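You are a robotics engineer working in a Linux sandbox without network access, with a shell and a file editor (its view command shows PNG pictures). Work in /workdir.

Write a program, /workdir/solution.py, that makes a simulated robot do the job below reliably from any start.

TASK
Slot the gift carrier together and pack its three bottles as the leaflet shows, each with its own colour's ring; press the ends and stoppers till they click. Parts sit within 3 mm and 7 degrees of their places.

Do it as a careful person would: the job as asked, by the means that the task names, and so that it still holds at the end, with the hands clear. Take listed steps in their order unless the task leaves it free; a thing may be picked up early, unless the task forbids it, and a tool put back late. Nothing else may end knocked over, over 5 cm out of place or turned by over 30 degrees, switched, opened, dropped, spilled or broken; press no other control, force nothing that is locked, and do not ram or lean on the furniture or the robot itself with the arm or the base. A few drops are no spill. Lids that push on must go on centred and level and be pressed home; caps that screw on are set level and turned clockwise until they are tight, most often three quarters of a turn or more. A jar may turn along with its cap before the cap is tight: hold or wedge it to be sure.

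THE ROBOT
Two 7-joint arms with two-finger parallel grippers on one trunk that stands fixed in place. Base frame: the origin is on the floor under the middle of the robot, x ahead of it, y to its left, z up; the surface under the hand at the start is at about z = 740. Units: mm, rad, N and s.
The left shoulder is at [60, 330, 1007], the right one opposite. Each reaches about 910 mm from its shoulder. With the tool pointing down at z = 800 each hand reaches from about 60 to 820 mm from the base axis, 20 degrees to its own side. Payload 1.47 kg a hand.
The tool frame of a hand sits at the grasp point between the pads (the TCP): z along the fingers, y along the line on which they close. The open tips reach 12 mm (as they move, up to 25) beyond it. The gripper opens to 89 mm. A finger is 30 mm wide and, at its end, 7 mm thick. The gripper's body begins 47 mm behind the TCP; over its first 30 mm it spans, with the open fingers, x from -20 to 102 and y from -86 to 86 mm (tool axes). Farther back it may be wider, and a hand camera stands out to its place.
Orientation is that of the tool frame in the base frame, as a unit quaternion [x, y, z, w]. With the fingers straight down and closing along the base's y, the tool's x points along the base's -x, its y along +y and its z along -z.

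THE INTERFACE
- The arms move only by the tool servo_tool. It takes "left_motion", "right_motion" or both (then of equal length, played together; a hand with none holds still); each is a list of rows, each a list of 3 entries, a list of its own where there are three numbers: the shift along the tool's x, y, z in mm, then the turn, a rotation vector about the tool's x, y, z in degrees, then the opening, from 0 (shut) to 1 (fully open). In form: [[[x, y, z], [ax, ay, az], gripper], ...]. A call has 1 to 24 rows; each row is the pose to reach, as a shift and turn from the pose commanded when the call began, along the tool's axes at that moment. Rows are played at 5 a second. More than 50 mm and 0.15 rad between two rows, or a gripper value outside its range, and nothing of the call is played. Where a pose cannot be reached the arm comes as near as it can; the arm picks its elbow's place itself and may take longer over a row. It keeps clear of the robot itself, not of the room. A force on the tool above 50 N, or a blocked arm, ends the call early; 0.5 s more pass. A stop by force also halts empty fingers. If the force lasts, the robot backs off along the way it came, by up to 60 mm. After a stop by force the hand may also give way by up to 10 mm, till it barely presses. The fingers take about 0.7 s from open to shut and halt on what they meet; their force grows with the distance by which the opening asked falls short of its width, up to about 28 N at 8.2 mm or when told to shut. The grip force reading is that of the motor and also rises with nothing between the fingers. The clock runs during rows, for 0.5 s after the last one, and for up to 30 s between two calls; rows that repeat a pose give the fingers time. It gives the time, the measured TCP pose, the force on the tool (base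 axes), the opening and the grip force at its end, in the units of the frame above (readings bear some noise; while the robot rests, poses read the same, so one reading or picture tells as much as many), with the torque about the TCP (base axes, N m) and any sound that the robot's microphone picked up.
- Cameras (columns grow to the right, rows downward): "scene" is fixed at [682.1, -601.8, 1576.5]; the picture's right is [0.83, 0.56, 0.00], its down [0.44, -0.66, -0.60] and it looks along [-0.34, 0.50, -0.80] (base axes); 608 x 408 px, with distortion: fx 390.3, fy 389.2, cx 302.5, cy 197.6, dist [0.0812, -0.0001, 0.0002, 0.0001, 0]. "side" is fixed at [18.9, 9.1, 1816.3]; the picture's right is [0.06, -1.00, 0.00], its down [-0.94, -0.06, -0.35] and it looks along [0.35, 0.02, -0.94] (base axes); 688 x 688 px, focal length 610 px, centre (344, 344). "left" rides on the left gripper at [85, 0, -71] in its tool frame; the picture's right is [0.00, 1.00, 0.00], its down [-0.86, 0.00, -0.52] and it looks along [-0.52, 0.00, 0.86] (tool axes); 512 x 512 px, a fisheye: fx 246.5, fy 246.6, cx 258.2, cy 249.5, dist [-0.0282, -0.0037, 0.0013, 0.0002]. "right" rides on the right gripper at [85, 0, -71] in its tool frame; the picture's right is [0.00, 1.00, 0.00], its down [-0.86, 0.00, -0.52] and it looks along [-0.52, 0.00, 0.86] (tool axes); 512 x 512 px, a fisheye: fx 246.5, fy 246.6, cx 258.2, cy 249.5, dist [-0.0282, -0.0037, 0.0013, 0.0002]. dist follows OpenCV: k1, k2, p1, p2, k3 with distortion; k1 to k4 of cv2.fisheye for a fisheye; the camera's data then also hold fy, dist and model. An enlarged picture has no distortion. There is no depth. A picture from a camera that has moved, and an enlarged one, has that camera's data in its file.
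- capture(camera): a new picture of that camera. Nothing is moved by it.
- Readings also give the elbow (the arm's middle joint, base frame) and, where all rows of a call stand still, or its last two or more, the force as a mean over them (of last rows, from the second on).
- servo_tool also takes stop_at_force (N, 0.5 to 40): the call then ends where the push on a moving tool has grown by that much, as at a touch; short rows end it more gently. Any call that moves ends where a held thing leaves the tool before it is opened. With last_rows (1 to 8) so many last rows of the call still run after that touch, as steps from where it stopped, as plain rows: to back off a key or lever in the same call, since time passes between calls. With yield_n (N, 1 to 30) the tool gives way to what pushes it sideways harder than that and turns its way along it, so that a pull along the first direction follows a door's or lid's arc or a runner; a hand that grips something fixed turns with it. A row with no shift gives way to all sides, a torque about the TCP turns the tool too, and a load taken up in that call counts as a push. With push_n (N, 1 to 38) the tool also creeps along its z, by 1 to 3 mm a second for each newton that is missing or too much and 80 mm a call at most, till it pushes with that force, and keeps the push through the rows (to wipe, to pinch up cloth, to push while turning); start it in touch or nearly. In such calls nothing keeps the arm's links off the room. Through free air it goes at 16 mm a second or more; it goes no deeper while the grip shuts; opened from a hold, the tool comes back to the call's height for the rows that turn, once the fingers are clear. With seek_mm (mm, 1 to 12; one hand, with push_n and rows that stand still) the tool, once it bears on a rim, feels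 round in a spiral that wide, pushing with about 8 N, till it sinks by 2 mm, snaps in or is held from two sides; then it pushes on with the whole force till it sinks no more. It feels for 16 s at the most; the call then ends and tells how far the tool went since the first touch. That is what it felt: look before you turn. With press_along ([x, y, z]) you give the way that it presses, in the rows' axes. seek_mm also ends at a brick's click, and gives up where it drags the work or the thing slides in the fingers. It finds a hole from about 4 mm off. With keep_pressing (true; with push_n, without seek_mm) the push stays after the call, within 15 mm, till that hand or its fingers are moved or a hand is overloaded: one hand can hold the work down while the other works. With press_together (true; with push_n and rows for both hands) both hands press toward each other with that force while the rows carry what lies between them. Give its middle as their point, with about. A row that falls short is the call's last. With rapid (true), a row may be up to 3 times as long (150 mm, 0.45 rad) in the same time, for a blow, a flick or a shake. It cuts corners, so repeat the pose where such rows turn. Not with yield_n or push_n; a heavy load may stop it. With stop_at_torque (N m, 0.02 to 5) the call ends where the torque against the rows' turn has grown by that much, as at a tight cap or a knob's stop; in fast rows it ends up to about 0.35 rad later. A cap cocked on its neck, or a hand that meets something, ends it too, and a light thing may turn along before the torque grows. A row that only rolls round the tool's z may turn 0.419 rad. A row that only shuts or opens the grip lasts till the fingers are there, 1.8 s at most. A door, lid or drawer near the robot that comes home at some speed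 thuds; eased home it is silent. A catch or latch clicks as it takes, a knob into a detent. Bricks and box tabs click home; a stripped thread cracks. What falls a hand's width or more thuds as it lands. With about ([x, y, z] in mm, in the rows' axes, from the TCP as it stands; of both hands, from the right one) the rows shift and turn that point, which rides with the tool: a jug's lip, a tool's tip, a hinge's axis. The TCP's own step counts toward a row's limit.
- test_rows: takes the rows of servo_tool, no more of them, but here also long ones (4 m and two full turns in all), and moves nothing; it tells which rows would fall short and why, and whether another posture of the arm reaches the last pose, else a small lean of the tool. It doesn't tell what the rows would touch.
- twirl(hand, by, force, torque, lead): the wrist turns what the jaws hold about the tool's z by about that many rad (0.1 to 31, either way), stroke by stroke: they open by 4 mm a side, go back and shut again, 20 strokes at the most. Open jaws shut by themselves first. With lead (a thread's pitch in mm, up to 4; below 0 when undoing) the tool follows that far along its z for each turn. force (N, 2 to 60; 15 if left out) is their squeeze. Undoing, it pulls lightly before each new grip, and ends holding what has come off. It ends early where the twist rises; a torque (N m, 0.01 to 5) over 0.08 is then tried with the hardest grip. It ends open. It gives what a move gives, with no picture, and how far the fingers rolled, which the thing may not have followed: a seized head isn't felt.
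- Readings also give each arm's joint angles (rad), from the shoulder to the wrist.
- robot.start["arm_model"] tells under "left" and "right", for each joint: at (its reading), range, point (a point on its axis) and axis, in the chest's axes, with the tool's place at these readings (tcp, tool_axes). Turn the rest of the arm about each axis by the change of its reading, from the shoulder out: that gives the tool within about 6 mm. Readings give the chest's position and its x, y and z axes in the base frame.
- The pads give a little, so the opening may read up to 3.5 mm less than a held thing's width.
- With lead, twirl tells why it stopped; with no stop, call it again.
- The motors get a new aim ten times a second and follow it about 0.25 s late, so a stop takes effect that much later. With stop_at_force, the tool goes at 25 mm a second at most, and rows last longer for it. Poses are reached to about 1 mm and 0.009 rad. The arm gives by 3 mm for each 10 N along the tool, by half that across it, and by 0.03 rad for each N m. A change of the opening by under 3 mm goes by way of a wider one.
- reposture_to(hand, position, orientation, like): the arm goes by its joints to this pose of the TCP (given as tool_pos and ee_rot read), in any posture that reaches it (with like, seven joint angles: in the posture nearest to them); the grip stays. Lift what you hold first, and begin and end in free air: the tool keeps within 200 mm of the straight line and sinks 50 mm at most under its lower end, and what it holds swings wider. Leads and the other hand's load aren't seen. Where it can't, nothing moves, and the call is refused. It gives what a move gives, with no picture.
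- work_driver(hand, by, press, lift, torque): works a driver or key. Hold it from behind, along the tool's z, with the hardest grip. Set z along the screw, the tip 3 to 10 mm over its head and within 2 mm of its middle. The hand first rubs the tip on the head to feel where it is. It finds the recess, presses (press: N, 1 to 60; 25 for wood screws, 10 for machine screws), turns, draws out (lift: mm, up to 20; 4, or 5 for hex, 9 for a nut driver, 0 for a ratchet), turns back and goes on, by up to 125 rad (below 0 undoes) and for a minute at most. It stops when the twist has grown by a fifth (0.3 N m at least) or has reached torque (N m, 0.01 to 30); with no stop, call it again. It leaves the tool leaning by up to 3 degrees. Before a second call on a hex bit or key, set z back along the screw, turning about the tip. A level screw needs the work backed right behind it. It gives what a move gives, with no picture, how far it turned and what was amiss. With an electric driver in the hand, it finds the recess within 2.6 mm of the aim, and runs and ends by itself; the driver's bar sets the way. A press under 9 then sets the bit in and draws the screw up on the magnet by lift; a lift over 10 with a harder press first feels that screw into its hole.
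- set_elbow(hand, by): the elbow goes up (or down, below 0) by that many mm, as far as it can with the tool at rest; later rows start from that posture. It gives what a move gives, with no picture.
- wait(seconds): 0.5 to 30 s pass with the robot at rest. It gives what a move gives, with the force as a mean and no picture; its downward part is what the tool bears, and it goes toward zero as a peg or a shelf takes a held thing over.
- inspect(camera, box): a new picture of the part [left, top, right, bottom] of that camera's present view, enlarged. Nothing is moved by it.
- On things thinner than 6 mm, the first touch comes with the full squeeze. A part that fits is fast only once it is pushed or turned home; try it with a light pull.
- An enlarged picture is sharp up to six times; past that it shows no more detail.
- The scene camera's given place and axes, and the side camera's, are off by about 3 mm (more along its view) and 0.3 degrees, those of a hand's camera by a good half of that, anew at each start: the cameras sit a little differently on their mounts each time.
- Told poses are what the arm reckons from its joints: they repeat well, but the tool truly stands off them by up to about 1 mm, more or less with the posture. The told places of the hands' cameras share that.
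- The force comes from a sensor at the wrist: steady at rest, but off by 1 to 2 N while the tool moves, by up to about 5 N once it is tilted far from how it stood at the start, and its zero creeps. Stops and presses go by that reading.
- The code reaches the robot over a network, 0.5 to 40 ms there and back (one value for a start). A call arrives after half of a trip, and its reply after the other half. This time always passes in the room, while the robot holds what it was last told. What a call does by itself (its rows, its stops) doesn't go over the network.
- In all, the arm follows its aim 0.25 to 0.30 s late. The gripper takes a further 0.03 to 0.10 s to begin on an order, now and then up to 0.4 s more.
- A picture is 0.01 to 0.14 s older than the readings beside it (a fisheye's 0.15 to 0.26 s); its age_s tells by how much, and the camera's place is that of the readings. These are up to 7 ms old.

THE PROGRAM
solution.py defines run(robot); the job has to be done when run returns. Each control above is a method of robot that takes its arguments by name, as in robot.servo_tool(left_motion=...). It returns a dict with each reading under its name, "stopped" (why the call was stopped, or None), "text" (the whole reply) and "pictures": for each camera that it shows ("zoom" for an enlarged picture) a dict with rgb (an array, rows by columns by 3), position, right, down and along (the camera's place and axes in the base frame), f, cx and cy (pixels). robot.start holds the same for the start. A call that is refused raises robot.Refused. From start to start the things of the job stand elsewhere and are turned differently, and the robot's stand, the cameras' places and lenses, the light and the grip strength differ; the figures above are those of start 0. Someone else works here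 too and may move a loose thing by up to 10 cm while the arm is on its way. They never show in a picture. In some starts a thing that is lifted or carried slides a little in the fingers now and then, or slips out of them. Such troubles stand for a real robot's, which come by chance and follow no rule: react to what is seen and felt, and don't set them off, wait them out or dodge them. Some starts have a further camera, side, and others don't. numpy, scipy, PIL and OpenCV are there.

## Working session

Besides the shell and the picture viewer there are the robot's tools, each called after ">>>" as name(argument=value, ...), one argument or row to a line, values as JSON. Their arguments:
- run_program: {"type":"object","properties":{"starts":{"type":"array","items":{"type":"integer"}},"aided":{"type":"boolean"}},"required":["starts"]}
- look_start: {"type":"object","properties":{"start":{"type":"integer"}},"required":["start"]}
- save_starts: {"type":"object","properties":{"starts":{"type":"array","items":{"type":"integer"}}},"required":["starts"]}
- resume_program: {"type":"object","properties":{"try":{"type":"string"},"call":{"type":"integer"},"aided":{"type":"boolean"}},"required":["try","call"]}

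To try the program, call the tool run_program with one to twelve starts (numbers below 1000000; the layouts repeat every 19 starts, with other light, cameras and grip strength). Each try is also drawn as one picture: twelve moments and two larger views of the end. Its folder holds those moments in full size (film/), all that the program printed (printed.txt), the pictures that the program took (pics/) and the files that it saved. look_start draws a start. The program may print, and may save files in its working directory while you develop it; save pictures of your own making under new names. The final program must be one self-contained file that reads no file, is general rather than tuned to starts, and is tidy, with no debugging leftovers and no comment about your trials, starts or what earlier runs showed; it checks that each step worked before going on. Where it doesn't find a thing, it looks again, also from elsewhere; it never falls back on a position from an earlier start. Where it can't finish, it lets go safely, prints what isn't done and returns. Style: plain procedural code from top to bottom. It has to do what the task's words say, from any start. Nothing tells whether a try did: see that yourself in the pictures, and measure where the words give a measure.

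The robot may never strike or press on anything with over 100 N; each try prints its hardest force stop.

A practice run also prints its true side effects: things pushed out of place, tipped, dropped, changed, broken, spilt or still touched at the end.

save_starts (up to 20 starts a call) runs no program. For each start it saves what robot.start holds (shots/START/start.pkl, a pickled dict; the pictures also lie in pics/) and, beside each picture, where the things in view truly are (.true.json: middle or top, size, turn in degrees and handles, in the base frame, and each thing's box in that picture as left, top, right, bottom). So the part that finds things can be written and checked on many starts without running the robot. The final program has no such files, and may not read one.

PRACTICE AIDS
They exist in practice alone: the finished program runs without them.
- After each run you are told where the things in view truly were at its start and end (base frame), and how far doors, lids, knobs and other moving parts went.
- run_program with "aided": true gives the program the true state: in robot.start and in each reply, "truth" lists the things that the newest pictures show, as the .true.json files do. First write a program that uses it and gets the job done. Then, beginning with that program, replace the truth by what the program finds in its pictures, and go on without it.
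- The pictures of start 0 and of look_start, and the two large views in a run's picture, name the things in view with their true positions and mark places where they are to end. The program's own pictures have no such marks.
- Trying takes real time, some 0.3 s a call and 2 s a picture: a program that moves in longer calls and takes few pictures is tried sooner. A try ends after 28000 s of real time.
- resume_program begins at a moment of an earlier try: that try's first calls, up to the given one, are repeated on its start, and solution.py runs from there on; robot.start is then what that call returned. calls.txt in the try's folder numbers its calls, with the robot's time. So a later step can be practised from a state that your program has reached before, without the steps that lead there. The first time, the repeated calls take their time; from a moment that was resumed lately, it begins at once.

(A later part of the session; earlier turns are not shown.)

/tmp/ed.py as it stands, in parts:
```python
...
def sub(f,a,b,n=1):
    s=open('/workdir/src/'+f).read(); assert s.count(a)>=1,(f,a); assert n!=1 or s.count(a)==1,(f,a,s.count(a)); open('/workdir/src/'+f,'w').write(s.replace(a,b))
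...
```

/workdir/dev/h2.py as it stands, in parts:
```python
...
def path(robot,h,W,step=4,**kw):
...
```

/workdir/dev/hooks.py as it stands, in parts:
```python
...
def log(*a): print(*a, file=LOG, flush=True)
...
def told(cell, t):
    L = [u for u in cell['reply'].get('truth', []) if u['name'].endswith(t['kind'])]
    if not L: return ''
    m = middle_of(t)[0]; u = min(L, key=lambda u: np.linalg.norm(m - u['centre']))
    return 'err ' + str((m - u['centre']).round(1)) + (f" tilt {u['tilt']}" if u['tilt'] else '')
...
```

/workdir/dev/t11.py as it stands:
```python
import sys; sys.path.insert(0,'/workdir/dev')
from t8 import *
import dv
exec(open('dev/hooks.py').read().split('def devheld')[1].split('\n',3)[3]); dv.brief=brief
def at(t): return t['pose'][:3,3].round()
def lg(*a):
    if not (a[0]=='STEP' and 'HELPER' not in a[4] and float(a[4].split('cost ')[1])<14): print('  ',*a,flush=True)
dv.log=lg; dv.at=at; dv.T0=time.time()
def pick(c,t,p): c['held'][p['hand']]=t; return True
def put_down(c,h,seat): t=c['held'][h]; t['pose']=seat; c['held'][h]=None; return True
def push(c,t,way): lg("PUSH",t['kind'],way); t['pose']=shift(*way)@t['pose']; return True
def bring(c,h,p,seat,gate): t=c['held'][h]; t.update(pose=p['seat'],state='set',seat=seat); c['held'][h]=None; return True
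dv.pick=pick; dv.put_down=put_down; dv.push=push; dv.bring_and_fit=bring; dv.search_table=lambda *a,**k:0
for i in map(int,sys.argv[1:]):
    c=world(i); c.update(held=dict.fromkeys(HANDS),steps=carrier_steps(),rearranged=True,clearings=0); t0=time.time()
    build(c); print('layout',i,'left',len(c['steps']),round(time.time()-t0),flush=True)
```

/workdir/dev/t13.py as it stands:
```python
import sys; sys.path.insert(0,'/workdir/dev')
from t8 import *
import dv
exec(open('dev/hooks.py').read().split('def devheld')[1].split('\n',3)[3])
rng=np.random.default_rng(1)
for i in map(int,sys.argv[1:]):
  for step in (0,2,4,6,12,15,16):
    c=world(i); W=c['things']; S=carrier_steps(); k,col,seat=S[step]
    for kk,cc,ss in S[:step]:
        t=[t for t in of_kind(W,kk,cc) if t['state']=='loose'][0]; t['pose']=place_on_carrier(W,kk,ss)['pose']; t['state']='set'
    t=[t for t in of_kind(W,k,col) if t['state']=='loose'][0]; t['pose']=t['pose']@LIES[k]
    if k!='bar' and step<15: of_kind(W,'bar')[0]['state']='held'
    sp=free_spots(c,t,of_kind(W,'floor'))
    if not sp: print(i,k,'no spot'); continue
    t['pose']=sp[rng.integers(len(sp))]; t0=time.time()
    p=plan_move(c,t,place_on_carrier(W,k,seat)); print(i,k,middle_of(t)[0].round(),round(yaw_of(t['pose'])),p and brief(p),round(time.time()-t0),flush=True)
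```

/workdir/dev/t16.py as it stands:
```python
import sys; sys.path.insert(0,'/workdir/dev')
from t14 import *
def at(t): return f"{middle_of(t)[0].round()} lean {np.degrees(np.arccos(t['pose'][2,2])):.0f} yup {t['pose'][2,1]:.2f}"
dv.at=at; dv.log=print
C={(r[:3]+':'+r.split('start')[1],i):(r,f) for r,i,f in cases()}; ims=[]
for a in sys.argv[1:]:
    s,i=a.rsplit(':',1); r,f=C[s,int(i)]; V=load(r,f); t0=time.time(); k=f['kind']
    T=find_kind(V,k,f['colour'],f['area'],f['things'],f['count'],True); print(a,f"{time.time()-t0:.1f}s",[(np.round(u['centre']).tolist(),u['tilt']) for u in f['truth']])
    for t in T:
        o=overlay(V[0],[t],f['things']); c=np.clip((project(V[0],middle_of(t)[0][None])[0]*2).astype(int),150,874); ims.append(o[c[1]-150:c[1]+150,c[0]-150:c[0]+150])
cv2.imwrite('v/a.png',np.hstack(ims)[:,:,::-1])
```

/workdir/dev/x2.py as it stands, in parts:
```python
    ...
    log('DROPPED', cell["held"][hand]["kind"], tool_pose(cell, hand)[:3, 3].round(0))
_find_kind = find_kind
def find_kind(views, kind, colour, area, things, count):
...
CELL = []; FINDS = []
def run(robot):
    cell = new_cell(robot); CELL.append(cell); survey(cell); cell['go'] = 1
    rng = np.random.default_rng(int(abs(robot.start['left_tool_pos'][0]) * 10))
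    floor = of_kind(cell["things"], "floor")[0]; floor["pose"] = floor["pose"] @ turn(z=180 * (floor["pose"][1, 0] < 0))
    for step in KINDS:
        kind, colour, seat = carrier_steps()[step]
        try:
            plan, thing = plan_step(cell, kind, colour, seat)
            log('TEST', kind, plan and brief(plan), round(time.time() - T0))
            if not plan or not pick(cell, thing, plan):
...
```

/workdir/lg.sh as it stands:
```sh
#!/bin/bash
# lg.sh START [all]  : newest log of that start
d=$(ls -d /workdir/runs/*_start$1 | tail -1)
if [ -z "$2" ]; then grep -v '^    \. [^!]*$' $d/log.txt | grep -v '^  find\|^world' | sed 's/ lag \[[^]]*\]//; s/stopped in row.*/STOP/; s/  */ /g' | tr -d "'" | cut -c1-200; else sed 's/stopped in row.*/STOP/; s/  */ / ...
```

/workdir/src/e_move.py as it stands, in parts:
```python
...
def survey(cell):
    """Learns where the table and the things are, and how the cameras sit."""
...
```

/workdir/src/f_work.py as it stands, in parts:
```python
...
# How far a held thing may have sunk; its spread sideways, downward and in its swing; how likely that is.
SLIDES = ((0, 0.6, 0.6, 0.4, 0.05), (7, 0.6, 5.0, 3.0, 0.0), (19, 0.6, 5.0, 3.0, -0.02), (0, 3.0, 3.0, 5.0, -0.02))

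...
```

```bash
cd /workdir && python3 - <<'EOF'
import sys; sys.path.insert(0,'/workdir/dev')
from ed import *
sub('f_work.py','''SLIDES = ((0, 0.6, 0.6, 0.4, 0.05), (7, 0.6, 5.0, 3.0, 0.0), (19, 0.6, 5.0, 3.0, -0.02), (0, 3.0, 3.0, 5.0, -0.02))''','''SLIDES = ((0, 0.6, 0.6, 0.4, 0.05), (7, 0.6, 5.0, 3.0, 0.0), (19, 0.6, 5.0, 3.0, -0.02), (-7, 1.0, 4.0, 3.0, -0.03),
          (0, 3.0, 3.0, 5.0, -0.02))''')
EOF
cat >> dev/hooks.py <<'EOF'
_find_kind = find_kind; _new_cell = new_cell; CELL = []; FINDS = []
def new_cell(robot):
    CELL.append(_new_cell(robot)); return CELL[0]
def find_kind(views, kind, colour, area, things, count, lost):
    r = _find_kind(views, kind, colour, area, things, count, lost)
    if lost:
        c = CELL[0]; T = [u for u in c['reply'].get('truth', []) if u['name'].endswith(kind) and (kind != 'bottle' or colour in u['name'])]
        log('FOUND', kind, [at(t) + told(c, t) for t in r], 'truth', [(np.round(u['centre']).tolist(), u['yaw'], u['tilt']) for u in T])
        FINDS.append(dict(views=[v['n'] for v in views], kind=kind, colour=colour, area=area, things=[dict(t) for t in things], count=count, truth=T, mount=dict(c['mount'])))
        pickle.dump(FINDS, open('finds.pkl', 'wb'))
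    return r
EOF
sed -i "s/exec(open('dev\/hooks.py').read().split('def devheld')\[1\].split('\\\\n',3)\[3\])/exec('def brief'+open('dev\/hooks.py').read().split('def brief')[1].split('_find_kind')[0])/" dev/t11.py dev/t13.py; grep -n "hooks" dev/t11.py dev/t13.py
python3 - <<'EOF'
s=open('/workdir/dev/x2.py').read()
i=s.index('_find_kind = find_kind'); j=s.index('def run(robot)')
s=s[:i]+s[j:]
s=s.replace("cell = new_cell(robot); CELL.append(cell); survey(cell); cell['go'] = 1","cell = new_cell(robot); survey(cell)")
open('/workdir/dev/x2.py','w').write(s)
EOF
./mk.sh
```

```text
dev/t11.py:4:exec('def brief'+open('dev/hooks.py').read().split('def brief')[1].split('_find_kind')[0]); dv.brief=brief
dev/t13.py:4:exec('def brief'+open('dev/hooks.py').read().split('def brief')[1].split('_find_kind')[0])
2071 solution.py
```

>>> run_program(
  starts=[46,45,39,48,49,50,53,41,2],
  aided=true,
)

```text
start 46: the program ran to its end; ended at 1056 s after 640 calls; force stops 0; side effects: none; picture: runs/028_start46/film.png
truly, at the start (base frame, mm): carrier floor middle [537.0, 32.0, 748.0], turned -173.0 degrees; carrier side middle [378.0, 318.0, 771.0], turned -93.0 degrees; carrier divider middle [576.0, 311.0, 772.0], turned -93.0 degrees; handle peg middle [491.0, 295.0, 763.0], turned 47.0 degrees; carrier side middle [423.0, 315.0, 771.0], turned -93.0 degrees; carrier divider middle [573.0, 265.0, 772.0], turned -93.0 degrees; handle peg middle [591.0, 124.0, 757.0], turned 113.0 degrees; handle bar middle [334.0, 369.0, 748.0], turned -92.0 degrees; red gift bottle middle [716.0, -341.0, 815.0], turned 32.0 degrees; red neck ring middle [465.0, -431.0, 746.0], turned -97.0 degrees; yellow gift bottle middle [600.0, -313.0, 821.0], turned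 -113.0 degrees; yellow neck ring middle [566.0, -229.0, 752.0], turned -19.0 degrees; blue gift bottle middle [580.0, -155.0, 821.0], turned -90.0 degrees; blue neck ring middle [436.0, -225.0, 752.0], turned -130.0 degrees; carrier end middle [581.0, 407.0, 853.0], turned -93.0 degrees; carrier end middle [578.0, 359.0, 853.0], turned -93.0 degrees
truly, at the end (base frame, mm): carrier floor middle [538.0, 33.0, 748.0], turned -173.0 degrees; carrier side middle [543.0, 2.0, 789.0], turned -173.0 degrees; carrier divider middle [570.0, 37.0, 800.0], turned -173.0 degrees; handle peg middle [645.0, 46.0, 943.0], turned 87.0 degrees; carrier side middle [535.0, 63.0, 789.0], turned -173.0 degrees; carrier divider middle [508.0, 29.0, 800.0], turned -173.0 degrees; handle peg middle [433.0, 19.0, 943.0], turned -146.0 degrees; handle bar middle [539.0, 33.0, 938.0], turned -173.0 degrees; red gift bottle middle [601.0, 41.0, 831.0], turned 39.0 degrees; red neck ring middle [599.0, 40.0, 870.0], turned -134.0 degrees; yellow gift bottle middle [540.0, 33.0, 831.0], turned -91.0 degrees; yellow neck ring middle [540.0, 33.0, 870.0], turned -57.0 degrees; blue gift bottle middle [476.0, 26.0, 831.0], turned 83.0 degrees; blue neck ring middle [476.0, 25.0, 870.0], turned -134.0 degrees; carrier end middle [445.0, 21.0, 852.0], turned -173.0 degrees; carrier end middle [632.0, 45.0, 852.0], turned -173.0 degrees

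start 45: the program ran to its end; ended at 2338 s after 1416 calls; force stops 0; side effects: none; picture: runs/028_start45/film.png
truly, at the start (base frame, mm): carrier floor middle [627.0, 15.0, 748.0], turned -90.0 degrees; carrier side middle [472.0, 317.0, 771.0], turned -97.0 degrees; carrier divider middle [669.0, 296.0, 772.0], turned -97.0 degrees; handle peg middle [601.0, -127.0, 757.0], turned -133.0 degrees; carrier side middle [517.0, 311.0, 771.0], turned -97.0 degrees; carrier divider middle [663.0, 250.0, 772.0], turned -97.0 degrees; handle peg middle [718.0, 5.0, 757.0], turned -23.0 degrees; handle bar middle [608.0, 77.0, 762.0], turned -3.0 degrees; red gift bottle middle [518.0, -14.0, 815.0], turned 116.0 degrees; red neck ring middle [566.0, -462.0, 746.0], turned -105.0 degrees; yellow gift bottle middle [680.0, -365.0, 821.0], turned -90.0 degrees; yellow neck ring middle [728.0, -444.0, 746.0], turned 179.0 degrees; blue gift bottle middle [664.0, -245.0, 821.0], turned 42.0 degrees; blue neck ring middle [467.0, -108.0, 746.0], turned 121.0 degrees; carrier end middle [681.0, 391.0, 853.0], turned -97.0 degrees; carrier end middle [675.0, 343.0, 853.0], turned -97.0 degrees
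truly, at the end (base frame, mm): carrier floor middle [532.0, 7.0, 748.0], turned -90.0 degrees; carrier side middle [563.0, 7.0, 789.0], turned 90.0 degrees; carrier divider middle [532.0, 40.0, 800.0], turned -93.0 degrees; handle peg middle [601.0, -128.0, 757.0], turned -134.0 degrees; carrier side middle [489.0, 8.0, 795.0], turned -83.0 degrees; carrier divider middle [524.0, -21.0, 821.0], turned 88.0 degrees; handle peg middle [718.0, 5.0, 757.0], turned -23.0 degrees; handle bar middle [452.0, 22.0, 746.0], turned -105.0 degrees; red gift bottle middle [532.0, 70.0, 831.0], turned 172.0 degrees; red neck ring middle [531.0, 70.0, 870.0], turned 45.0 degrees; yellow gift bottle middle [533.0, 9.0, 831.0], turned -15.0 degrees; yellow neck ring middle [532.0, 9.0, 870.0], turned -48.0 degrees; blue gift bottle middle [533.0, -55.0, 831.0], turned -49.0 degrees; blue neck ring middle [534.0, -56.0, 870.0], turned 44.0 degrees; carrier end middle [532.0, -88.0, 852.0], turned -90.0 degrees; carrier end middle [531.0, 101.0, 852.0], turned -89.0 degrees
Not done: bar, peg, peg

start 39: the program ran to its end; ended at 850 s after 463 calls; force stops 0; side effects: none; picture: runs/028_start39/film.png
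truly, at the start (base frame, mm): carrier floor middle [548.0, 107.0, 748.0], turned -86.0 degrees; carrier side middle [427.0, 395.0, 771.0], turned -90.0 degrees; carrier divider middle [625.0, 399.0, 772.0], turned -90.0 degrees; handle peg middle [381.0, 391.0, 757.0], turned -132.0 degrees; carrier side middle [472.0, 395.0, 771.0], turned -90.0 degrees; carrier divider middle [625.0, 353.0, 772.0], turned -90.0 degrees; handle peg middle [747.0, 342.0, 757.0], turned 79.0 degrees; handle bar middle [504.0, 174.0, 762.0], turned -18.0 degrees; red gift bottle middle [669.0, 0.0, 815.0], turned -24.0 degrees; red neck ring middle [528.0, -182.0, 752.0], turned -149.0 degrees; yellow gift bottle middle [624.0, -233.0, 821.0], turned 68.0 degrees; yellow neck ring middle [507.0, -84.0, 752.0], turned -179.0 degrees; blue gift bottle middle [613.0, -114.0, 821.0], turned -180.0 degrees; blue neck ring middle [597.0, -386.0, 746.0], turned -40.0 degrees; carrier end middle [625.0, 495.0, 853.0], turned -90.0 degrees; carrier end middle [625.0, 447.0, 853.0], turned -90.0 degrees
truly, at the end (base frame, mm): carrier floor middle [548.0, 108.0, 748.0], turned -86.0 degrees; carrier side middle [579.0, 110.0, 789.0], turned 94.0 degrees; carrier divider middle [550.0, 77.0, 800.0], turned -87.0 degrees; handle peg middle [541.0, 216.0, 943.0], turned -58.0 degrees; carrier side middle [517.0, 106.0, 789.0], turned 94.0 degrees; carrier divider middle [546.0, 139.0, 800.0], turned -87.0 degrees; handle peg middle [554.0, 2.0, 943.0], turned -5.0 degrees; handle bar middle [547.0, 109.0, 938.0], turned -87.0 degrees; red gift bottle middle [545.0, 169.0, 831.0], turned 114.0 degrees; red neck ring middle [545.0, 169.0, 870.0], turned -25.0 degrees; yellow gift bottle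 middle [549.0, 109.0, 831.0], turned 132.0 degrees; yellow neck ring middle [547.0, 110.0, 870.0], turned -132.0 degrees; blue gift bottle middle [552.0, 46.0, 831.0], turned 138.0 degrees; blue neck ring middle [552.0, 46.0, 870.0], turned 50.0 degrees; carrier end middle [554.0, 14.0, 852.0], turned -87.0 degrees; carrier end middle [542.0, 203.0, 852.0], turned -86.0 degrees

start 48: the program ran to its end; ended at 866 s after 488 calls; force stops 0; side effects: carrier handle is still touched; picture: runs/028_start48/film.png
truly, at the start (base frame, mm): carrier floor middle [413.0, 69.0, 748.0], turned -177.0 degrees; carrier side middle [317.0, 341.0, 771.0], turned -89.0 degrees; carrier divider middle [515.0, 350.0, 772.0], turned -89.0 degrees; handle peg middle [646.0, 466.0, 757.0], turned -58.0 degrees; carrier side middle [362.0, 342.0, 771.0], turned -89.0 degrees; carrier divider middle [516.0, 304.0, 772.0], turned -89.0 degrees; handle peg middle [253.0, 350.0, 757.0], turned 28.0 degrees; handle bar middle [267.0, 71.0, 746.0], turned -92.0 degrees; red gift bottle middle [539.0, -227.0, 821.0], turned 73.0 degrees; red neck ring middle [445.0, -237.0, 752.0], turned -96.0 degrees; yellow gift bottle middle [530.0, -315.0, 821.0], turned -90.0 degrees; yellow neck ring middle [359.0, -52.0, 746.0], turned 73.0 degrees; blue gift bottle middle [520.0, -36.0, 815.0], turned 102.0 degrees; blue neck ring middle [331.0, -269.0, 752.0], turned -12.0 degrees; carrier end middle [513.0, 446.0, 853.0], turned -89.0 degrees; carrier end middle [514.0, 398.0, 853.0], turned -89.0 degrees
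truly, at the end (base frame, mm): carrier floor middle [414.0, 69.0, 748.0], turned -177.0 degrees; carrier side middle [415.0, 38.0, 789.0], turned -177.0 degrees; carrier divider middle [383.0, 68.0, 800.0], turned -177.0 degrees; handle peg middle [646.0, 466.0, 757.0], turned -58.0 degrees; carrier side middle [412.0, 100.0, 789.0], turned -177.0 degrees; carrier divider middle [445.0, 71.0, 800.0], turned -177.0 degrees; handle peg middle [253.0, 350.0, 757.0], turned 28.0 degrees; handle bar middle [181.0, 57.0, 746.0], turned -177.0 degrees; red gift bottle middle [477.0, 72.0, 831.0], turned 90.0 degrees; red neck ring middle [474.0, 73.0, 870.0], turned -140.0 degrees; yellow gift bottle middle [415.0, 70.0, 831.0], turned -72.0 degrees; yellow neck ring middle [414.0, 70.0, 870.0], turned 122.0 degrees; blue gift bottle middle [352.0, 66.0, 831.0], turned -31.0 degrees; blue neck ring middle [352.0, 67.0, 870.0], turned -71.0 degrees; carrier end middle [319.0, 65.0, 852.0], turned -177.0 degrees; carrier end middle [508.0, 74.0, 852.0], turned -177.0 degrees
Not done: bar, peg, peg

start 49: the program ran to its end; ended at 861 s after 488 calls; force stops 0; side effects: none; picture: runs/028_start49/film.png
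truly, at the start (base frame, mm): carrier floor middle [444.0, 64.0, 748.0], turned -90.0 degrees; carrier side middle [322.0, 348.0, 771.0], turned -92.0 degrees; carrier divider middle [520.0, 345.0, 772.0], turned -92.0 degrees; handle peg middle [707.0, 307.0, 757.0], turned 105.0 degrees; carrier side middle [367.0, 347.0, 771.0], turned -92.0 degrees; carrier divider middle [518.0, 299.0, 772.0], turned -92.0 degrees; handle peg middle [307.0, 60.0, 757.0], turned 31.0 degrees; handle bar middle [422.0, 344.0, 762.0], turned -92.0 degrees; red gift bottle middle [451.0, -152.0, 821.0], turned 58.0 degrees; red neck ring middle [433.0, -449.0, 746.0], turned 68.0 degrees; yellow gift bottle middle [530.0, -315.0, 821.0], turned -90.0 degrees; yellow neck ring middle [572.0, 109.0, 746.0], turned -116.0 degrees; blue gift bottle middle [319.0, -32.0, 815.0], turned -166.0 degrees; blue neck ring middle [341.0, -434.0, 746.0], turned 93.0 degrees; carrier end middle [523.0, 441.0, 853.0], turned -92.0 degrees; carrier end middle [522.0, 393.0, 853.0], turned -92.0 degrees
truly, at the end (base frame, mm): carrier floor middle [444.0, 64.0, 748.0], turned -90.0 degrees; carrier side middle [476.0, 64.0, 789.0], turned 90.0 degrees; carrier divider middle [445.0, 95.0, 800.0], turned -90.0 degrees; handle peg middle [443.0, -44.0, 943.0], turned -65.0 degrees; carrier side middle [413.0, 64.0, 789.0], turned -90.0 degrees; carrier divider middle [445.0, 33.0, 800.0], turned -90.0 degrees; handle peg middle [444.0, 170.0, 943.0], turned 168.0 degrees; handle bar middle [444.0, 63.0, 938.0], turned -90.0 degrees; red gift bottle middle [446.0, 126.0, 831.0], turned 163.0 degrees; red neck ring middle [445.0, 125.0, 870.0], turned 110.0 degrees; yellow gift bottle middle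 [445.0, 66.0, 831.0], turned -16.0 degrees; yellow neck ring middle [446.0, 65.0, 870.0], turned 162.0 degrees; blue gift bottle middle [445.0, 1.0, 831.0], turned -167.0 degrees; blue neck ring middle [446.0, 1.0, 870.0], turned -176.0 degrees; carrier end middle [443.0, -31.0, 852.0], turned -90.0 degrees; carrier end middle [445.0, 158.0, 852.0], turned -90.0 degrees

start 50: the program ran to its end; ended at 721 s after 411 calls; force stops 0; side effects: none; picture: runs/028_start50/film.png
truly, at the start (base frame, mm): carrier floor middle [410.0, -111.0, 748.0], turned 139.0 degrees; carrier side middle [375.0, 191.0, 771.0], turned -83.0 degrees; carrier divider middle [571.0, 220.0, 772.0], turned -83.0 degrees; handle peg middle [520.0, 135.0, 763.0], turned -52.0 degrees; carrier side middle [420.0, 197.0, 771.0], turned -83.0 degrees; carrier divider middle [577.0, 175.0, 772.0], turned -83.0 degrees; handle peg middle [490.0, 105.0, 763.0], turned -81.0 degrees; handle bar middle [423.0, -4.0, 746.0], turned 166.0 degrees; red gift bottle middle [580.0, -385.0, 821.0], turned -90.0 degrees; red neck ring middle [425.0, -587.0, 746.0], turned 118.0 degrees; yellow gift bottle middle [580.0, -465.0, 821.0], turned -90.0 degrees; yellow neck ring middle [757.0, -473.0, 746.0], turned -32.0 degrees; blue gift bottle middle [580.0, -305.0, 821.0], turned -90.0 degrees; blue neck ring middle [508.0, -367.0, 752.0], turned 90.0 degrees; carrier end middle [559.0, 315.0, 853.0], turned -83.0 degrees; carrier end middle [565.0, 268.0, 853.0], turned -83.0 degrees
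truly, at the end (base frame, mm): carrier floor middle [410.0, -111.0, 748.0], turned 139.0 degrees; carrier side middle [390.0, -135.0, 789.0], turned -41.0 degrees; carrier divider middle [387.0, -91.0, 800.0], turned 139.0 degrees; handle peg middle [491.0, -180.0, 943.0], turned -140.0 degrees; carrier side middle [431.0, -88.0, 789.0], turned -41.0 degrees; carrier divider middle [434.0, -132.0, 800.0], turned 139.0 degrees; handle peg middle [330.0, -41.0, 943.0], turned 0.0 degrees; handle bar middle [411.0, -111.0, 938.0], turned 139.0 degrees; red gift bottle middle [363.0, -71.0, 831.0], turned 49.0 degrees; red neck ring middle [364.0, -71.0, 870.0], turned -115.0 degrees; yellow gift bottle middle [411.0, -112.0, 831.0], turned -101.0 degrees; yellow neck ring middle [411.0, -112.0, 870.0], turned -25.0 degrees; blue gift bottle middle [458.0, -151.0, 831.0], turned -131.0 degrees; blue neck ring middle [457.0, -152.0, 870.0], turned 94.0 degrees; carrier end middle [339.0, -49.0, 852.0], turned 139.0 degrees; carrier end middle [482.0, -173.0, 852.0], turned 139.0 degrees

start 53: the program ran to its end; ended at 1012 s after 592 calls; force stops 0; side effects: none; picture: runs/028_start53/film.png
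truly, at the start (base frame, mm): carrier floor middle [389.0, 138.0, 748.0], turned -176.0 degrees; carrier side middle [296.0, 363.0, 771.0], turned -89.0 degrees; carrier divider middle [494.0, 370.0, 772.0], turned -89.0 degrees; handle peg middle [467.0, -28.0, 757.0], turned -95.0 degrees; carrier side middle [341.0, 364.0, 771.0], turned -89.0 degrees; carrier divider middle [495.0, 324.0, 772.0], turned -89.0 degrees; handle peg middle [362.0, 34.0, 757.0], turned -155.0 degrees; handle bar middle [396.0, 365.0, 762.0], turned -89.0 degrees; red gift bottle middle [530.0, -185.0, 821.0], turned -90.0 degrees; red neck ring middle [472.0, 20.0, 746.0], turned 92.0 degrees; yellow gift bottle middle [530.0, -265.0, 821.0], turned -90.0 degrees; yellow neck ring middle [343.0, -140.0, 752.0], turned -117.0 degrees; blue gift bottle middle [286.0, 1.0, 815.0], turned -126.0 degrees; blue neck ring middle [580.0, -360.0, 746.0], turned -102.0 degrees; carrier end middle [493.0, 466.0, 853.0], turned -89.0 degrees; carrier end middle [493.0, 418.0, 853.0], turned -89.0 degrees
truly, at the end (base frame, mm): carrier floor middle [390.0, 139.0, 748.0], turned -177.0 degrees; carrier side middle [392.0, 108.0, 789.0], turned 3.0 degrees; carrier divider middle [360.0, 137.0, 800.0], turned -177.0 degrees; handle peg middle [284.0, 132.0, 943.0], turned 169.0 degrees; carrier side middle [389.0, 170.0, 789.0], turned -177.0 degrees; carrier divider middle [422.0, 141.0, 800.0], turned -177.0 degrees; handle peg middle [497.0, 145.0, 943.0], turned -78.0 degrees; handle bar middle [390.0, 139.0, 938.0], turned -177.0 degrees; red gift bottle middle [453.0, 143.0, 831.0], turned -70.0 degrees; red neck ring middle [452.0, 142.0, 870.0], turned -162.0 degrees; yellow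 gift bottle middle [391.0, 140.0, 831.0], turned -87.0 degrees; yellow neck ring middle [391.0, 141.0, 870.0], turned 126.0 degrees; blue gift bottle middle [328.0, 135.0, 831.0], turned 163.0 degrees; blue neck ring middle [329.0, 136.0, 870.0], turned 167.0 degrees; carrier end middle [296.0, 134.0, 852.0], turned -177.0 degrees; carrier end middle [485.0, 144.0, 852.0], turned -176.0 degrees

start 41: the program ran to its end; ended at 849 s after 453 calls; force stops 0; side effects: none; picture: runs/028_start41/film.png
truly, at the start (base frame, mm): carrier floor middle [590.0, 76.0, 748.0], turned -92.0 degrees; carrier side middle [480.0, 369.0, 771.0], turned -92.0 degrees; carrier divider middle [678.0, 368.0, 772.0], turned -92.0 degrees; handle peg middle [484.0, 164.0, 757.0], turned -7.0 degrees; carrier side middle [525.0, 368.0, 771.0], turned -92.0 degrees; carrier divider middle [677.0, 322.0, 772.0], turned -92.0 degrees; handle peg middle [869.0, 332.0, 757.0], turned -171.0 degrees; handle bar middle [575.0, 164.0, 762.0], turned -100.0 degrees; red gift bottle middle [808.0, -212.0, 815.0], turned 94.0 degrees; red neck ring middle [500.0, -278.0, 752.0], turned -53.0 degrees; yellow gift bottle middle [706.0, 4.0, 815.0], turned -21.0 degrees; yellow neck ring middle [725.0, 168.0, 746.0], turned 27.0 degrees; blue gift bottle middle [696.0, 82.0, 815.0], turned -89.0 degrees; blue neck ring middle [595.0, -209.0, 752.0], turned -84.0 degrees; carrier end middle [680.0, 464.0, 853.0], turned -92.0 degrees; carrier end middle [679.0, 416.0, 853.0], turned -92.0 degrees
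truly, at the end (base frame, mm): carrier floor middle [590.0, 75.0, 748.0], turned -91.0 degrees; carrier side middle [621.0, 74.0, 789.0], turned 88.0 degrees; carrier divider middle [589.0, 44.0, 800.0], turned -92.0 degrees; handle peg middle [593.0, 182.0, 943.0], turned 29.0 degrees; carrier side middle [559.0, 76.0, 789.0], turned 88.0 degrees; carrier divider middle [591.0, 106.0, 800.0], turned -92.0 degrees; handle peg middle [587.0, -31.0, 943.0], turned 134.0 degrees; handle bar middle [590.0, 75.0, 938.0], turned -92.0 degrees; red gift bottle middle [592.0, 138.0, 831.0], turned 166.0 degrees; red neck ring middle [592.0, 136.0, 870.0], turned -44.0 degrees; yellow gift bottle middle [592.0, 75.0, 831.0], turned -68.0 degrees; yellow neck ring middle [591.0, 76.0, 870.0], turned -77.0 degrees; blue gift bottle middle [589.0, 13.0, 831.0], turned -151.0 degrees; blue neck ring middle [589.0, 13.0, 870.0], turned -15.0 degrees; carrier end middle [588.0, -19.0, 852.0], turned -92.0 degrees; carrier end middle [593.0, 170.0, 852.0], turned -92.0 degrees

start 2: the program ran to its end; ended at 915 s after 539 calls; force stops 0; side effects: none; picture: runs/028_start2/film.png
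truly, at the start (base frame, mm): carrier floor middle [530.0, 31.0, 748.0], turned -89.0 degrees; carrier side middle [427.0, 295.0, 771.0], turned -90.0 degrees; carrier divider middle [625.0, 299.0, 772.0], turned -90.0 degrees; handle peg middle [363.0, 325.0, 757.0], turned 59.0 degrees; carrier side middle [472.0, 295.0, 771.0], turned -90.0 degrees; carrier divider middle [625.0, 253.0, 772.0], turned -90.0 degrees; handle peg middle [374.0, 236.0, 757.0], turned -75.0 degrees; handle bar middle [431.0, 19.0, 746.0], turned 78.0 degrees; red gift bottle middle [757.0, -314.0, 815.0], turned -55.0 degrees; red neck ring middle [493.0, -376.0, 752.0], turned 29.0 degrees; yellow gift bottle middle [625.0, -286.0, 821.0], turned -32.0 degrees; yellow neck ring middle [646.0, -376.0, 752.0], turned -131.0 degrees; blue gift bottle middle [639.0, 49.0, 815.0], turned 71.0 degrees; blue neck ring middle [619.0, -200.0, 752.0], turned -80.0 degrees; carrier end middle [625.0, 395.0, 853.0], turned -90.0 degrees; carrier end middle [625.0, 347.0, 853.0], turned -90.0 degrees
truly, at the end (base frame, mm): carrier floor middle [531.0, 31.0, 748.0], turned -89.0 degrees; carrier side middle [562.0, 31.0, 789.0], turned 91.0 degrees; carrier divider middle [531.0, 61.0, 800.0], turned 91.0 degrees; handle peg middle [532.0, -75.0, 943.0], turned -24.0 degrees; carrier side middle [500.0, 30.0, 789.0], turned -89.0 degrees; carrier divider middle [532.0, -1.0, 800.0], turned -89.0 degrees; handle peg middle [528.0, 138.0, 943.0], turned 10.0 degrees; handle bar middle [531.0, 32.0, 938.0], turned 91.0 degrees; red gift bottle middle [530.0, 93.0, 831.0], turned 36.0 degrees; red neck ring middle [531.0, 92.0, 870.0], turned 166.0 degrees; yellow gift bottle middle [532.0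, 31.0, 831.0], turned 43.0 degrees; yellow neck ring middle [532.0, 31.0, 870.0], turned -14.0 degrees; blue gift bottle middle [532.0, -32.0, 831.0], turned 12.0 degrees; blue neck ring middle [532.0, -30.0, 870.0], turned 115.0 degrees; carrier end middle [533.0, -64.0, 852.0], turned -89.0 degrees; carrier end middle [529.0, 125.0, 852.0], turned -89.0 degrees
```

```bash
cd /workdir; dev/sm.sh 46 48 | cut -c1-230; dev/sm.sh 45 | head -90 | cut -c1-200
```

```text
== 46
STEP dark bar [0. 0.] left tilt 0 at [117. 0. 2.] turn 0 open 32.0 drop 0 cost 6.1 871
 see v97 bar 1 met 0.66 share 0.63 (335.0,369.3,742.2,87.3,L0.6) [ 0.2 -5.1 -0.2 0. 0. -0.1] err [1. 0.3 0.2] tilt 90
 see v98 bar 1 met 0.67 share 0.62 (335.1,369.3,741.7,87.4,L0.6) [ 0. -0.1 -0.5 0. 0. 0. ] err [ 1.1 0.3 -0.3] tilt 90
FOUND bar [(338.0,369.8,749.3,-93.2,L79.7)err [-2.9 0.1 2.4] tilt 90] truth [([335.0, 370.0, 748.0], -93.0, 90)]
AGAIN STEP dark bar [0. 0.] right tilt 14 at [124. 0. 5.] turn 0 open 32.0 drop 0 cost 15.1 HELPER left tilt 0 at [-100. -2. 6.] turn 0 open 28.0 drop None cost 6.4 shown [ 390. 0. 1025.] 906
 feel [0. 0.5] [-0.08 -0.6 -0.1 ]
 feel [0. 0.5] [-1.58 0.66 -0.02]
 feel [0.5 0.5] [ 0.13 0.39 -0.01]
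 feel [0.5 1.25] [ 0.8 -0.54 0.16]
 feel [0.5 1.25] [0.08 0.88 0.16]
 feel [0. 2.] [1.26 1.62 0.21]
 feel [-0.25 -2.25] [-0.9 -2.68 0.07]
 feel [-0.75 2.25] [-1.62 1.54 -0.03]
 feel [0. 2.75] [-0.71 1.72 0.21]
 feel [0. 3.] [-0.33 2.79 -0.01]
 feel [-2.25 -1.25] [-2.13 -1.79 0.06]
 feel [ 1.75 -2.25] [ 2.48 -4.28 0.14]
 feel [0. 0.5] [ 0.06 1.22 -0.15]
 feel [0. 0.25] [-0.3 -1.55 -0.01]
 feel [0. 0.25] [ 0.2 -1.35 -0.23]
 feel [0. 0.25] [-0.18 0.73 -0.14]
 feel [0.25 0. ] [-0.16 0.33 -0.04]
 feel [ 0.5 -0.25] [ 2.01 -1.97 -0.22]
 feel [ 0.5 -0.25] [-0.24 -0.21 0.08]
 feel [0. 2.25] [0.06 2.8 0.13]
 feel [2.25 0. ] [ 1.71 -2.78 0.09]
 feel [2.25 0. ] [ 2.14 -0.29 0.22]
 feel [-1.5 1.75] [-2.48 1.86 0.29]
 feel [2. 1.5] [1.94 1.08 0.24]
 feel [-1.25 -2.75] [-1.43 -3.76 0.05]
 . 904 r n12 force=2.5 [ 447.3 -155.4 776.8] F [ 0.7 0.2 -0.9] w 16.1 g 27.9 ! STOP
 CARRIER [0.61 0.25 0.25 0.36 0.61 0.12 0.15] (538.2,33.0,739.8,7.3)
AGAIN STEP dark bar [0. 0.] right tilt 0 at [-117. 0. 2.] turn 180 open 32.0 drop 0 cost 6.7 1224
STEP green peg [-106.6 0. ] left tilt -14 at [-7. 0. 26.] turn 90 open 29.0 drop 11.5 cost 8.1 1310
 CARRIER [0.64 0.31 0.42 0.28 0.64 0.13 0.2 ] (538.3,33.3,739.9,7.2)
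 see v127 divider 1 met 0.59 share 0.57 (569.5,37.3,773.5,-82.8) [-0. 0.2 0.1 -0. 0. 0. ] err [-0.5 0.3 -0.5]
 see v127 divider 1 met 0.65 share 0.79 (507.4,29.6,773.4,-82.8) [-0.2 0.2 0.1 0. -0. 0. ] err [-0.6 0.6 -0.6]
 see v127 bottle 1 met 0.44 share 0.95 (600.3,41.2,755.9) [ 0.2 0.1 0. 0. -0. -0. ] err [-0.7 0.2 -0.1]
 see v127 bottle 1 met 0.51 share 0.85 (539.4,33.2,755.7) [ 0.5 -0.4 -0. 0.1 0. 0. ] err [-0.3 0.3 -0.3]
 see v127 bottle 1 met 0.53 share 0.86 (476.4,26.0,756.0) [ 0.1 -0.1 0.3 0. 0.1 0. ] err [ 0.2 0.2 -0. ]
 see v127 ring 1 met 0.65 share 0.96 (598.2,40.6,863.7) [-2. -0.3 -0.2 -0. -0.1 -0. ] err [-0.8 0.6 -0.3] tilt 5
 see v127 ring 1 met 0.51 share 1.00 (539.0,33.9,864.2) [ 0.1 0.4 0.4 -0. -0. 0. ] err [-1. 0.9 0.2] tilt 1
 see v127 ring 1 met 0.61 share 0.99 (476.4,25.7,863.2) [-0. -0.3 -0.6 0. 0. 0. ] err [ 0.4 0.7 -0.8] tilt 1
 see v127 stopper 1 met 0.51 share 0.79 (540.0,34.0,893.5) [ 0.4 0.6 -0.2 -0. 0. -0. ]
 see v127 stopper 1 met 0.62 share 0.88 (600.9,41.0,893.6) [ 0.7 -0.2 -0.3 0. 0. 0. ]
 see v127 stopper 1 met 0.67 share 0.95 (476.0,26.2,893.5) [-0.4 0. -0.2 0. -0. 0. ]
END 1365.2871353626251
== 48
STEP dark divider [31.25 0. ] left tilt 0 at [ 0. 0. 24.] turn 0 open 22.0 drop 0.0 cost 4.7 603
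 held v46 divider [0.97 1.03 0.79 0.95 1. ] [-0. 0.1 2.7 -0. -0.6 0.1] err [ 0.2 0.4 -0.6]
STEP blue bottle [-62.4 0. ] left tilt 14 at [ 0. 0. 131.] turn 315 open 42.0 drop 0.0 cost 7.5 689
 . 412 l n19 force=8.0 [357.2 66. 908.8] F [-0.3 0.5 -2.1] w 25.2 g 27.9 ! STOP
STEP red ring [62.4 0. ] right tilt 14 at [7. 0. 5.] turn 315 open 62.0 drop 5.0 cost 8.4 755
 . 467 r n17 [ 476.5 39.3 1004.8] F [-0.3 1.3 -0.2] w 0.0 g 21.2 ! heard: thud STOP
 see v71 ring 1 met 0.42 share 1.00 (359.3,-51.4,740.1) [ 0.8 0.3 0.1 0. 0. -0. ] err [0.3 0.6 0.1]
 see v71 ring 1 met 0.05 share 0.00 (445.9,-237.2,746.7) [ 0.1 0.2 -0.1 -0. -0. -0. ] err [114.9 31.8 0.7]
 see v71 ring 1 met 0.39 share 0.00 (478.0,71.5,858.8) [ 1.6 -1.2 -5.6 -0. 0. -0. ] err [ -6. 147.5 118.8]
FOUND ring [(484.5,-75.7,741.1)err [0.5 0.3 1.1]] truth [([484.0, -76.0, 746.0], -54.0, 0), ([359.0, -52.0, 746.0], 73.0, 0), ([331.0, -269.0, 752.0], -12.0, 0)]
 CARRIER [0.61 0.61 0.27 0.27 0.31 0.22 0.24] (413.8,69.8,740.5,2.7)
AGAIN STEP red ring [62.4 0. ] right tilt 14 at [7. 0. 5.] turn 90 open 62.0 drop 5.0 cost 8.6 800
STEP dark bar [0. 0.] left tilt 0 at [117. 0. 2.] turn 180 open 32.0 drop 0 cost 6.3 984
 feel [ 0. -0.5] [-1.21 1.59 -0.81]
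 feel [ 0. -0.5] [ 1.27 -1.72 -0.68]
 feel [ 0. -0.5] [-1.61 -1.5 -0.38]
 feel [ 0. -0.5] [ 0.8 -1.01 -0.57]
 feel [-0.25 -0.25] [ 0.4 -1.86 -0.64]
 feel [-0.25 -0.25] [-1.35 -0.13 -0.67]
 feel [0.5 0. ] [ 0.48 0.13 -0.39]
 feel [0.75 1.25] [ 1.15 1.6 -0.63]
 feel [ 0.5 -0.5] [-0.18 -0.18 -0.51]
 feel [0. 2.75] [ 0.75 2.23 -0.6 ]
 feel [-0.25 1. ] [ 0.55 1. -0.8 ]
 feel [-0.25 -3. ] [ 1.03 -3.13 -0.45]
 feel [-0.5 3.25] [ 0.64 3.1 -0.76]
 held v108 bar [0.97 0.99 0.71 0.96 0.97] [ 0.2 0. -1. -0. 3.6 -0. ] err [-1.6 -0.1 0.8] tilt 4
 feel [0. 0.25] [-0.42 -0.43 5.1 ]
 . 856 l n15 force=3 [ 62.3 51.7 770.7] F [-0.6 0.1 -0.7] w 16.0 g 28.2 ! left hand out of reach, approached as far as the arm can: row 14 (row 14: the arm would meet the robots body;
END 1172.8964891433716
== 45
ASIDE bar (608.5,77.3,756.1,177.0) [457.54 19.53 740. ] left tilt 0 at [-45. 0. 2.] turn 180 open 32.0 drop 0.0 cost 5.8
 . 176 l n10 force=2.5 [471.7 61.8 766.6] F [-0.1 -0.1 -0.2] w 16.0 g 23.8 ! STOP
SNAG side (472.5,316.3,746.2,82.9)
ASIDE bottle (517.3,-14.6,740.3) [ 575.66 -255.91 746. ] right tilt 0 at [ 0. 0. 131.] turn 30 open 42.0 drop 0.0 cost 4.0
 . 225 r n10 force=2.5 [ 575.7 -256.1 901.2] F [ 0. -0.3 -2. ] w 26.1 g 23.7 ! STOP
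SNAG side (472.5,316.3,746.2,82.9)
PUSH floor (627.5,15.2,740.0,90.0) [-55. 0.03 0. ] left
STEP light side [ 0. 31.] left tilt 0 at [-23. 0. 24.] turn 0 open 22.0 drop 0.0 cost 5.8 630
 home? 16.0 False
 held v49 side [0.96 0.97 0.77 0.92 0.97] [-1.3 0.1 0.2 -0. 2.5 0.1] err [ 0.5 0.6 -1. ] tilt 3
 home? 23.0 False
 held v50 side [1.02 1.03 0.99 0.95 0.99] [ 0.2 -0.1 4.5 -0. -0.3 -0.1] err [ 0.1 1.2 -4.1] tilt 2
 home? 14.2 False
 see v51 floor 3 met 0.23 share 0.99 (562.8,13.6,740.0,91.6) [-0. 1.9 0. -0. -0. 0.7] err [ 1.8 -1.4 -41. ] tilt 3
 feel [-0.5 -0.5] [-0.07 0.18 5.05]
 home? 17.7 False
 held v52 side [0.98 0.95 0.87 0.92 0.99] [ 1.5 0. -1.1 -0. -3.3 0. ] err [ 0.1 -0. -2.4] tilt 5
 CARRIER [0.73 0.73 0.45 0.36 0.24 0.18 0.14] (560.8,14.5,740.5,92.1)
AGAIN STEP light side [ 0. 31.] left tilt 0 at [-23. 0. 24.] turn 180 open 22.0 drop 0.0 cost 5.9 728
 home? 16.3 False
 see v61 floor 3 met 0.26 share 0.94 (558.4,13.2,740.2,91.9) [-0.7 1.8 0.1 -0. -0. -0.5] err [ 1.4 0.2 -39.8] tilt 2
 held v61 side [0.97 0.99 0.79 0.97 1.01] [-1.4 -0.1 0.5 -0. 2.4 -0.1] err [ 0.2 0.8 -0.8] tilt 3
 home? 16.8 False
STEP light side [ 0. -31.] left tilt 0 at [-23. 0. 24.] turn 0 open 22.0 drop 0.0 cost 5.9 781
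 see v66 floor 4 met 0.49 share 1.00 (558.4,4.9,740.1,88.8) [-6.4 1.2 0. 0.1 -0. -2.9] err [-10.6 -1.1 0.1]
 see v67 floor 4 met 0.28 share 0.99 (558.6,4.8,739.8,89.1) [-0.1 -0.1 -0.3 0. -0. 0.3] err [-5.4 -2.2 -0.2]
 home? 26.2 False
 see v68 floor 4 met 0.30 share 1.00 (557.5,4.8,740.0,88.9) [-0.2 0.9 -0. -0. 0. 0. ] err [-5.5 -1.2 -0. ]
 home? 26.0 False
 see v69 floor 4 met 0.31 share 0.99 (557.2,5.0,740.0,89.5) [ 0. 1.3 -0. -0. -0. 0.6] err [-5.8 -1. -0. ]
 home? 26.1 False
 see v70 floor 4 met 0.30 share 0.99 (557.2,4.7,739.9,89.5) [-0.2 1.2 -0.1 -0. -0. 0.6] err [-5.8 -1.3 -0.1]
 home? 26.0 False
 . 571 l n6 force=4.0 [470. 295.5 805.6] F [ 0.1 0.1 -0.7] w 5.9 g 23.4 ! STOP
 feel [0. 0.5] [0.65 0.36 5.42]
 . 578 l n10 force=2.5 [469.5 296. 795. ] F [ 0.1 0.2 -0.2] w 5.9 g 23.8 ! STOP
 CARRIER [0.5 0.5 0.31 0.29 0.2 0.13 0.15] (564.2,5.5,740.2,88.9)
AGAIN STEP light side [ 0. -31.] left tilt 0 at [-23. 0. 24.] turn 0 open 22.0 drop 0.0 cost 6.0 885
 see v78 floor 4 met 0.51 share 1.00 (563.3,5.4,740.1,88.7) [-0.1 1. 0. 0. 0. -0.2] err [0.3 0.4 0.1]
 see v79 floor 4 met 0.41 share 0.93 (563.7,5.5,740.2,88.8) [ 0. -0.4 0.1 0. -0. 0.1] err [0.7 0.5 0.2]
STEP dark divider [31.25 0. ] left tilt 0 at [ 0. 0. 24.] turn 0 open 22.0 drop 0.0 cost 5.1 924
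 see v83 floor 5 met 0.68 share 0.99 (564.1,5.7,739.8,88.8) [ 0.3 -0.9 -0.2 0. -0. 0.1] err [ 1.1 0.7 -0.2]
 held v84 divider [1.03 1.03 0.76 1. 1.01] [-0.3 0.1 2.9 -0. 0.1 0.1] err [ 0.6 -0.5 0.6]
 home? 24.1 False
 held v85 divider [0.82 0.73 0.69 0.9 0.98] [-0.3 0.1 -3.2 0. -7.2 0. ] err [-1.7 -0.2 1.4] tilt 13
 home? 20.8 False
 held v86 divider [0.88 0.89 0.53 0.84 0.91] [ 2.6 -0. -2.5 -0. -9.3 -0. ] err [-0.9 0.2 1.5] tilt 17
 home? 23.2 False
 held v87 divider [0.62 0.74 0.7 0.64 0.83] [ 5.2 0. -1.6 -0. -8.1 0. ] err [ 2.3 -0.6 2.2] tilt 15
 home? 28.7 False
 held v88 divider [0.75 0.78 0.83 0.62 0.84] [-0.1 0. 3. 0. -3.3 0. ] err [2.7 0.2 4.4] tilt 12
 . 692 l n6 force=4.0 [654.3 251.7 799.7] F [ 0.5 -0.1 0.5] w 5.9 g 23.4 ! STOP
 . 696 l n5 force=4.0 [653.1 251.2 799.5] F [ 0.2 0.2 -0.1] w 5.9 g 23.1 ! STOP
 feel [-0.25 -0.5 ] [ 0.18 -0.4 0.94]
 . 699 l n5 force=4.0 [653.9 252. 799.7] F [-0.1 -0.3 0.1] w 5.9 g 23.0 ! STOP
 feel [0. 0.75] [0.71 0.39 0.78]
 . 703 l n6 force=4.0 [653. 254. 799.7] F [ 0.3 -0.1 0.3] w 5.9 g 23.1 ! STOP
 feel [0. 1.25] [-0.46 2.35 0.79]
 . 709 l n6 force=4.0 [653.6 249.9 799.7] F [-0.1 0.1 -0.3] w 5.9 g 23.5 ! STOP
 feel [ 0. -1.25] [ 0.76 -1.63 0.76]
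 . 713 l n5 force=4.0 [653.5 252.6 799.5] F [ 0.5 -0.6 0.1] w 5.9 g 23.7 ! STOP
 feel [-0.25 1. ] [0.5 0.78 0.92]
 . 720 l n6 force=4.0 [653.8 250.8 799.6] F [0. 0.1 0.2] w 5.9 g 23.3 ! STOP
 feel [-0.25 -1. ] [ 0.85 -0.81 0.86]
 . 725 l n5 force=4.0 [652.3 253.3 799.5] F [ 0.5 -0.3 0.4] w 5.9 g 23.2 ! STOP
 feel [-0.5 1.25] [-0.87 1.4 0.94]
 held v89 divider [0.95 0.85 0.91 0.72 0.96] [-1.3 -0. 1.4 0. -3.8 -0. ] err [1.4 0.4 1.4] tilt 9
 . 737 l n11 force=2.5 [581.7 296. 795.9] F [0. 0. 0.3] w 5.9 g 23.3 ! STOP
 CARRIER [0.61 0.61 0.35 0.44 0.16 0.16 0.19] (561.1,6.3,740.4,90.0)
AGAIN STEP dark divider [31.25 0. ] left tilt 0 at [ 0. 0. 24.] turn 0 open 22.0 drop 0.0 cost 4.8 1041
 see v96 floor 5 met 0.68 share 0.99 (560.7,6.9,740.3,90.2) [0.6 0.4 0.1 0. 0. 0.2] err [-0.3 0.9 0.3]
 held v97 divider [0.97 1.04 1.02 1. 1.02] [-0.1 0.1 6. -0. -0.1 0.1] err [-0.3 0. 0.5]
 home? 25.1 False
 home? 25.1 False
 held v99 divider [0.95 0.76 0.66 0.95 0.96] [-0.7 -0. -3. 0. -5.4 -0. ] err [-1.4 0.1 0.6] tilt 11
 home? 26.6 False
 held v100 divider [0.85 0.92 0.83 0.9 0.98] [ 4. 0. -0.1 -0. -9.8 0. ] err [ 0.4 -0.4 0.2] tilt 11
 home? 27.8 False
 held v101 divider [0.79 0.91 0.91 0.8 0.99] [ 2.5 0. -1.9 0. -8.7 -0. ] err [0.9 0.2 0.5] tilt 10
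 . 819 l n11 force=2.5 [661. 298.5 794.8] F [0.5 0.1 0.4] w 5.9 g 22.8 ! STOP
 CARRIER [0.51 0.51 0.26 0.36 0.15 0.15 0.18] (560.6,5.9,740.3,90.3)
AGAIN STEP dark divider [31.25 0. ] left tilt 0 at [ 0. 0. 24.] turn 0 open 22.0 drop 0.0 cost 4.8 1125
 see v108 floor 5 met 0.69 share 0.99 (561.1,6.6,740.3,90.2) [ 0.7 -0.5 0.2 -0. 0. -0.2] err [0.1 0.6 0.3]
 home? 21.8 False
 held v110 divider [0.88 0.72 0.69 0.91 0.99] [ 0.5 -0. -3.6 0. -8.9 0. ] err [-1.1 0.3 1.1] tilt 14
 home? 18.8 False
 see v111 floor 5 met 0.50 share 0.99 (559.5,8.2,740.4,90.8) [ 1.9 0.4 0.2 -0. 0. 0.2] err [-0.5 0.2 0.4]
 held v111 divider [0.9 0.75 0.65 0.79 0.94] [ 6.1 -0. -2.4 -0. -12.9 -0. ] err [ 1.2 -0.4 1.6] tilt 17
 home? 27.2 FalseTraceback (most recent call last):
  File "<string>", line 23, in <module>
    print(l)
    ~~~~~^^^
BrokenPipeError: [Errno 32] Broken pipe
```

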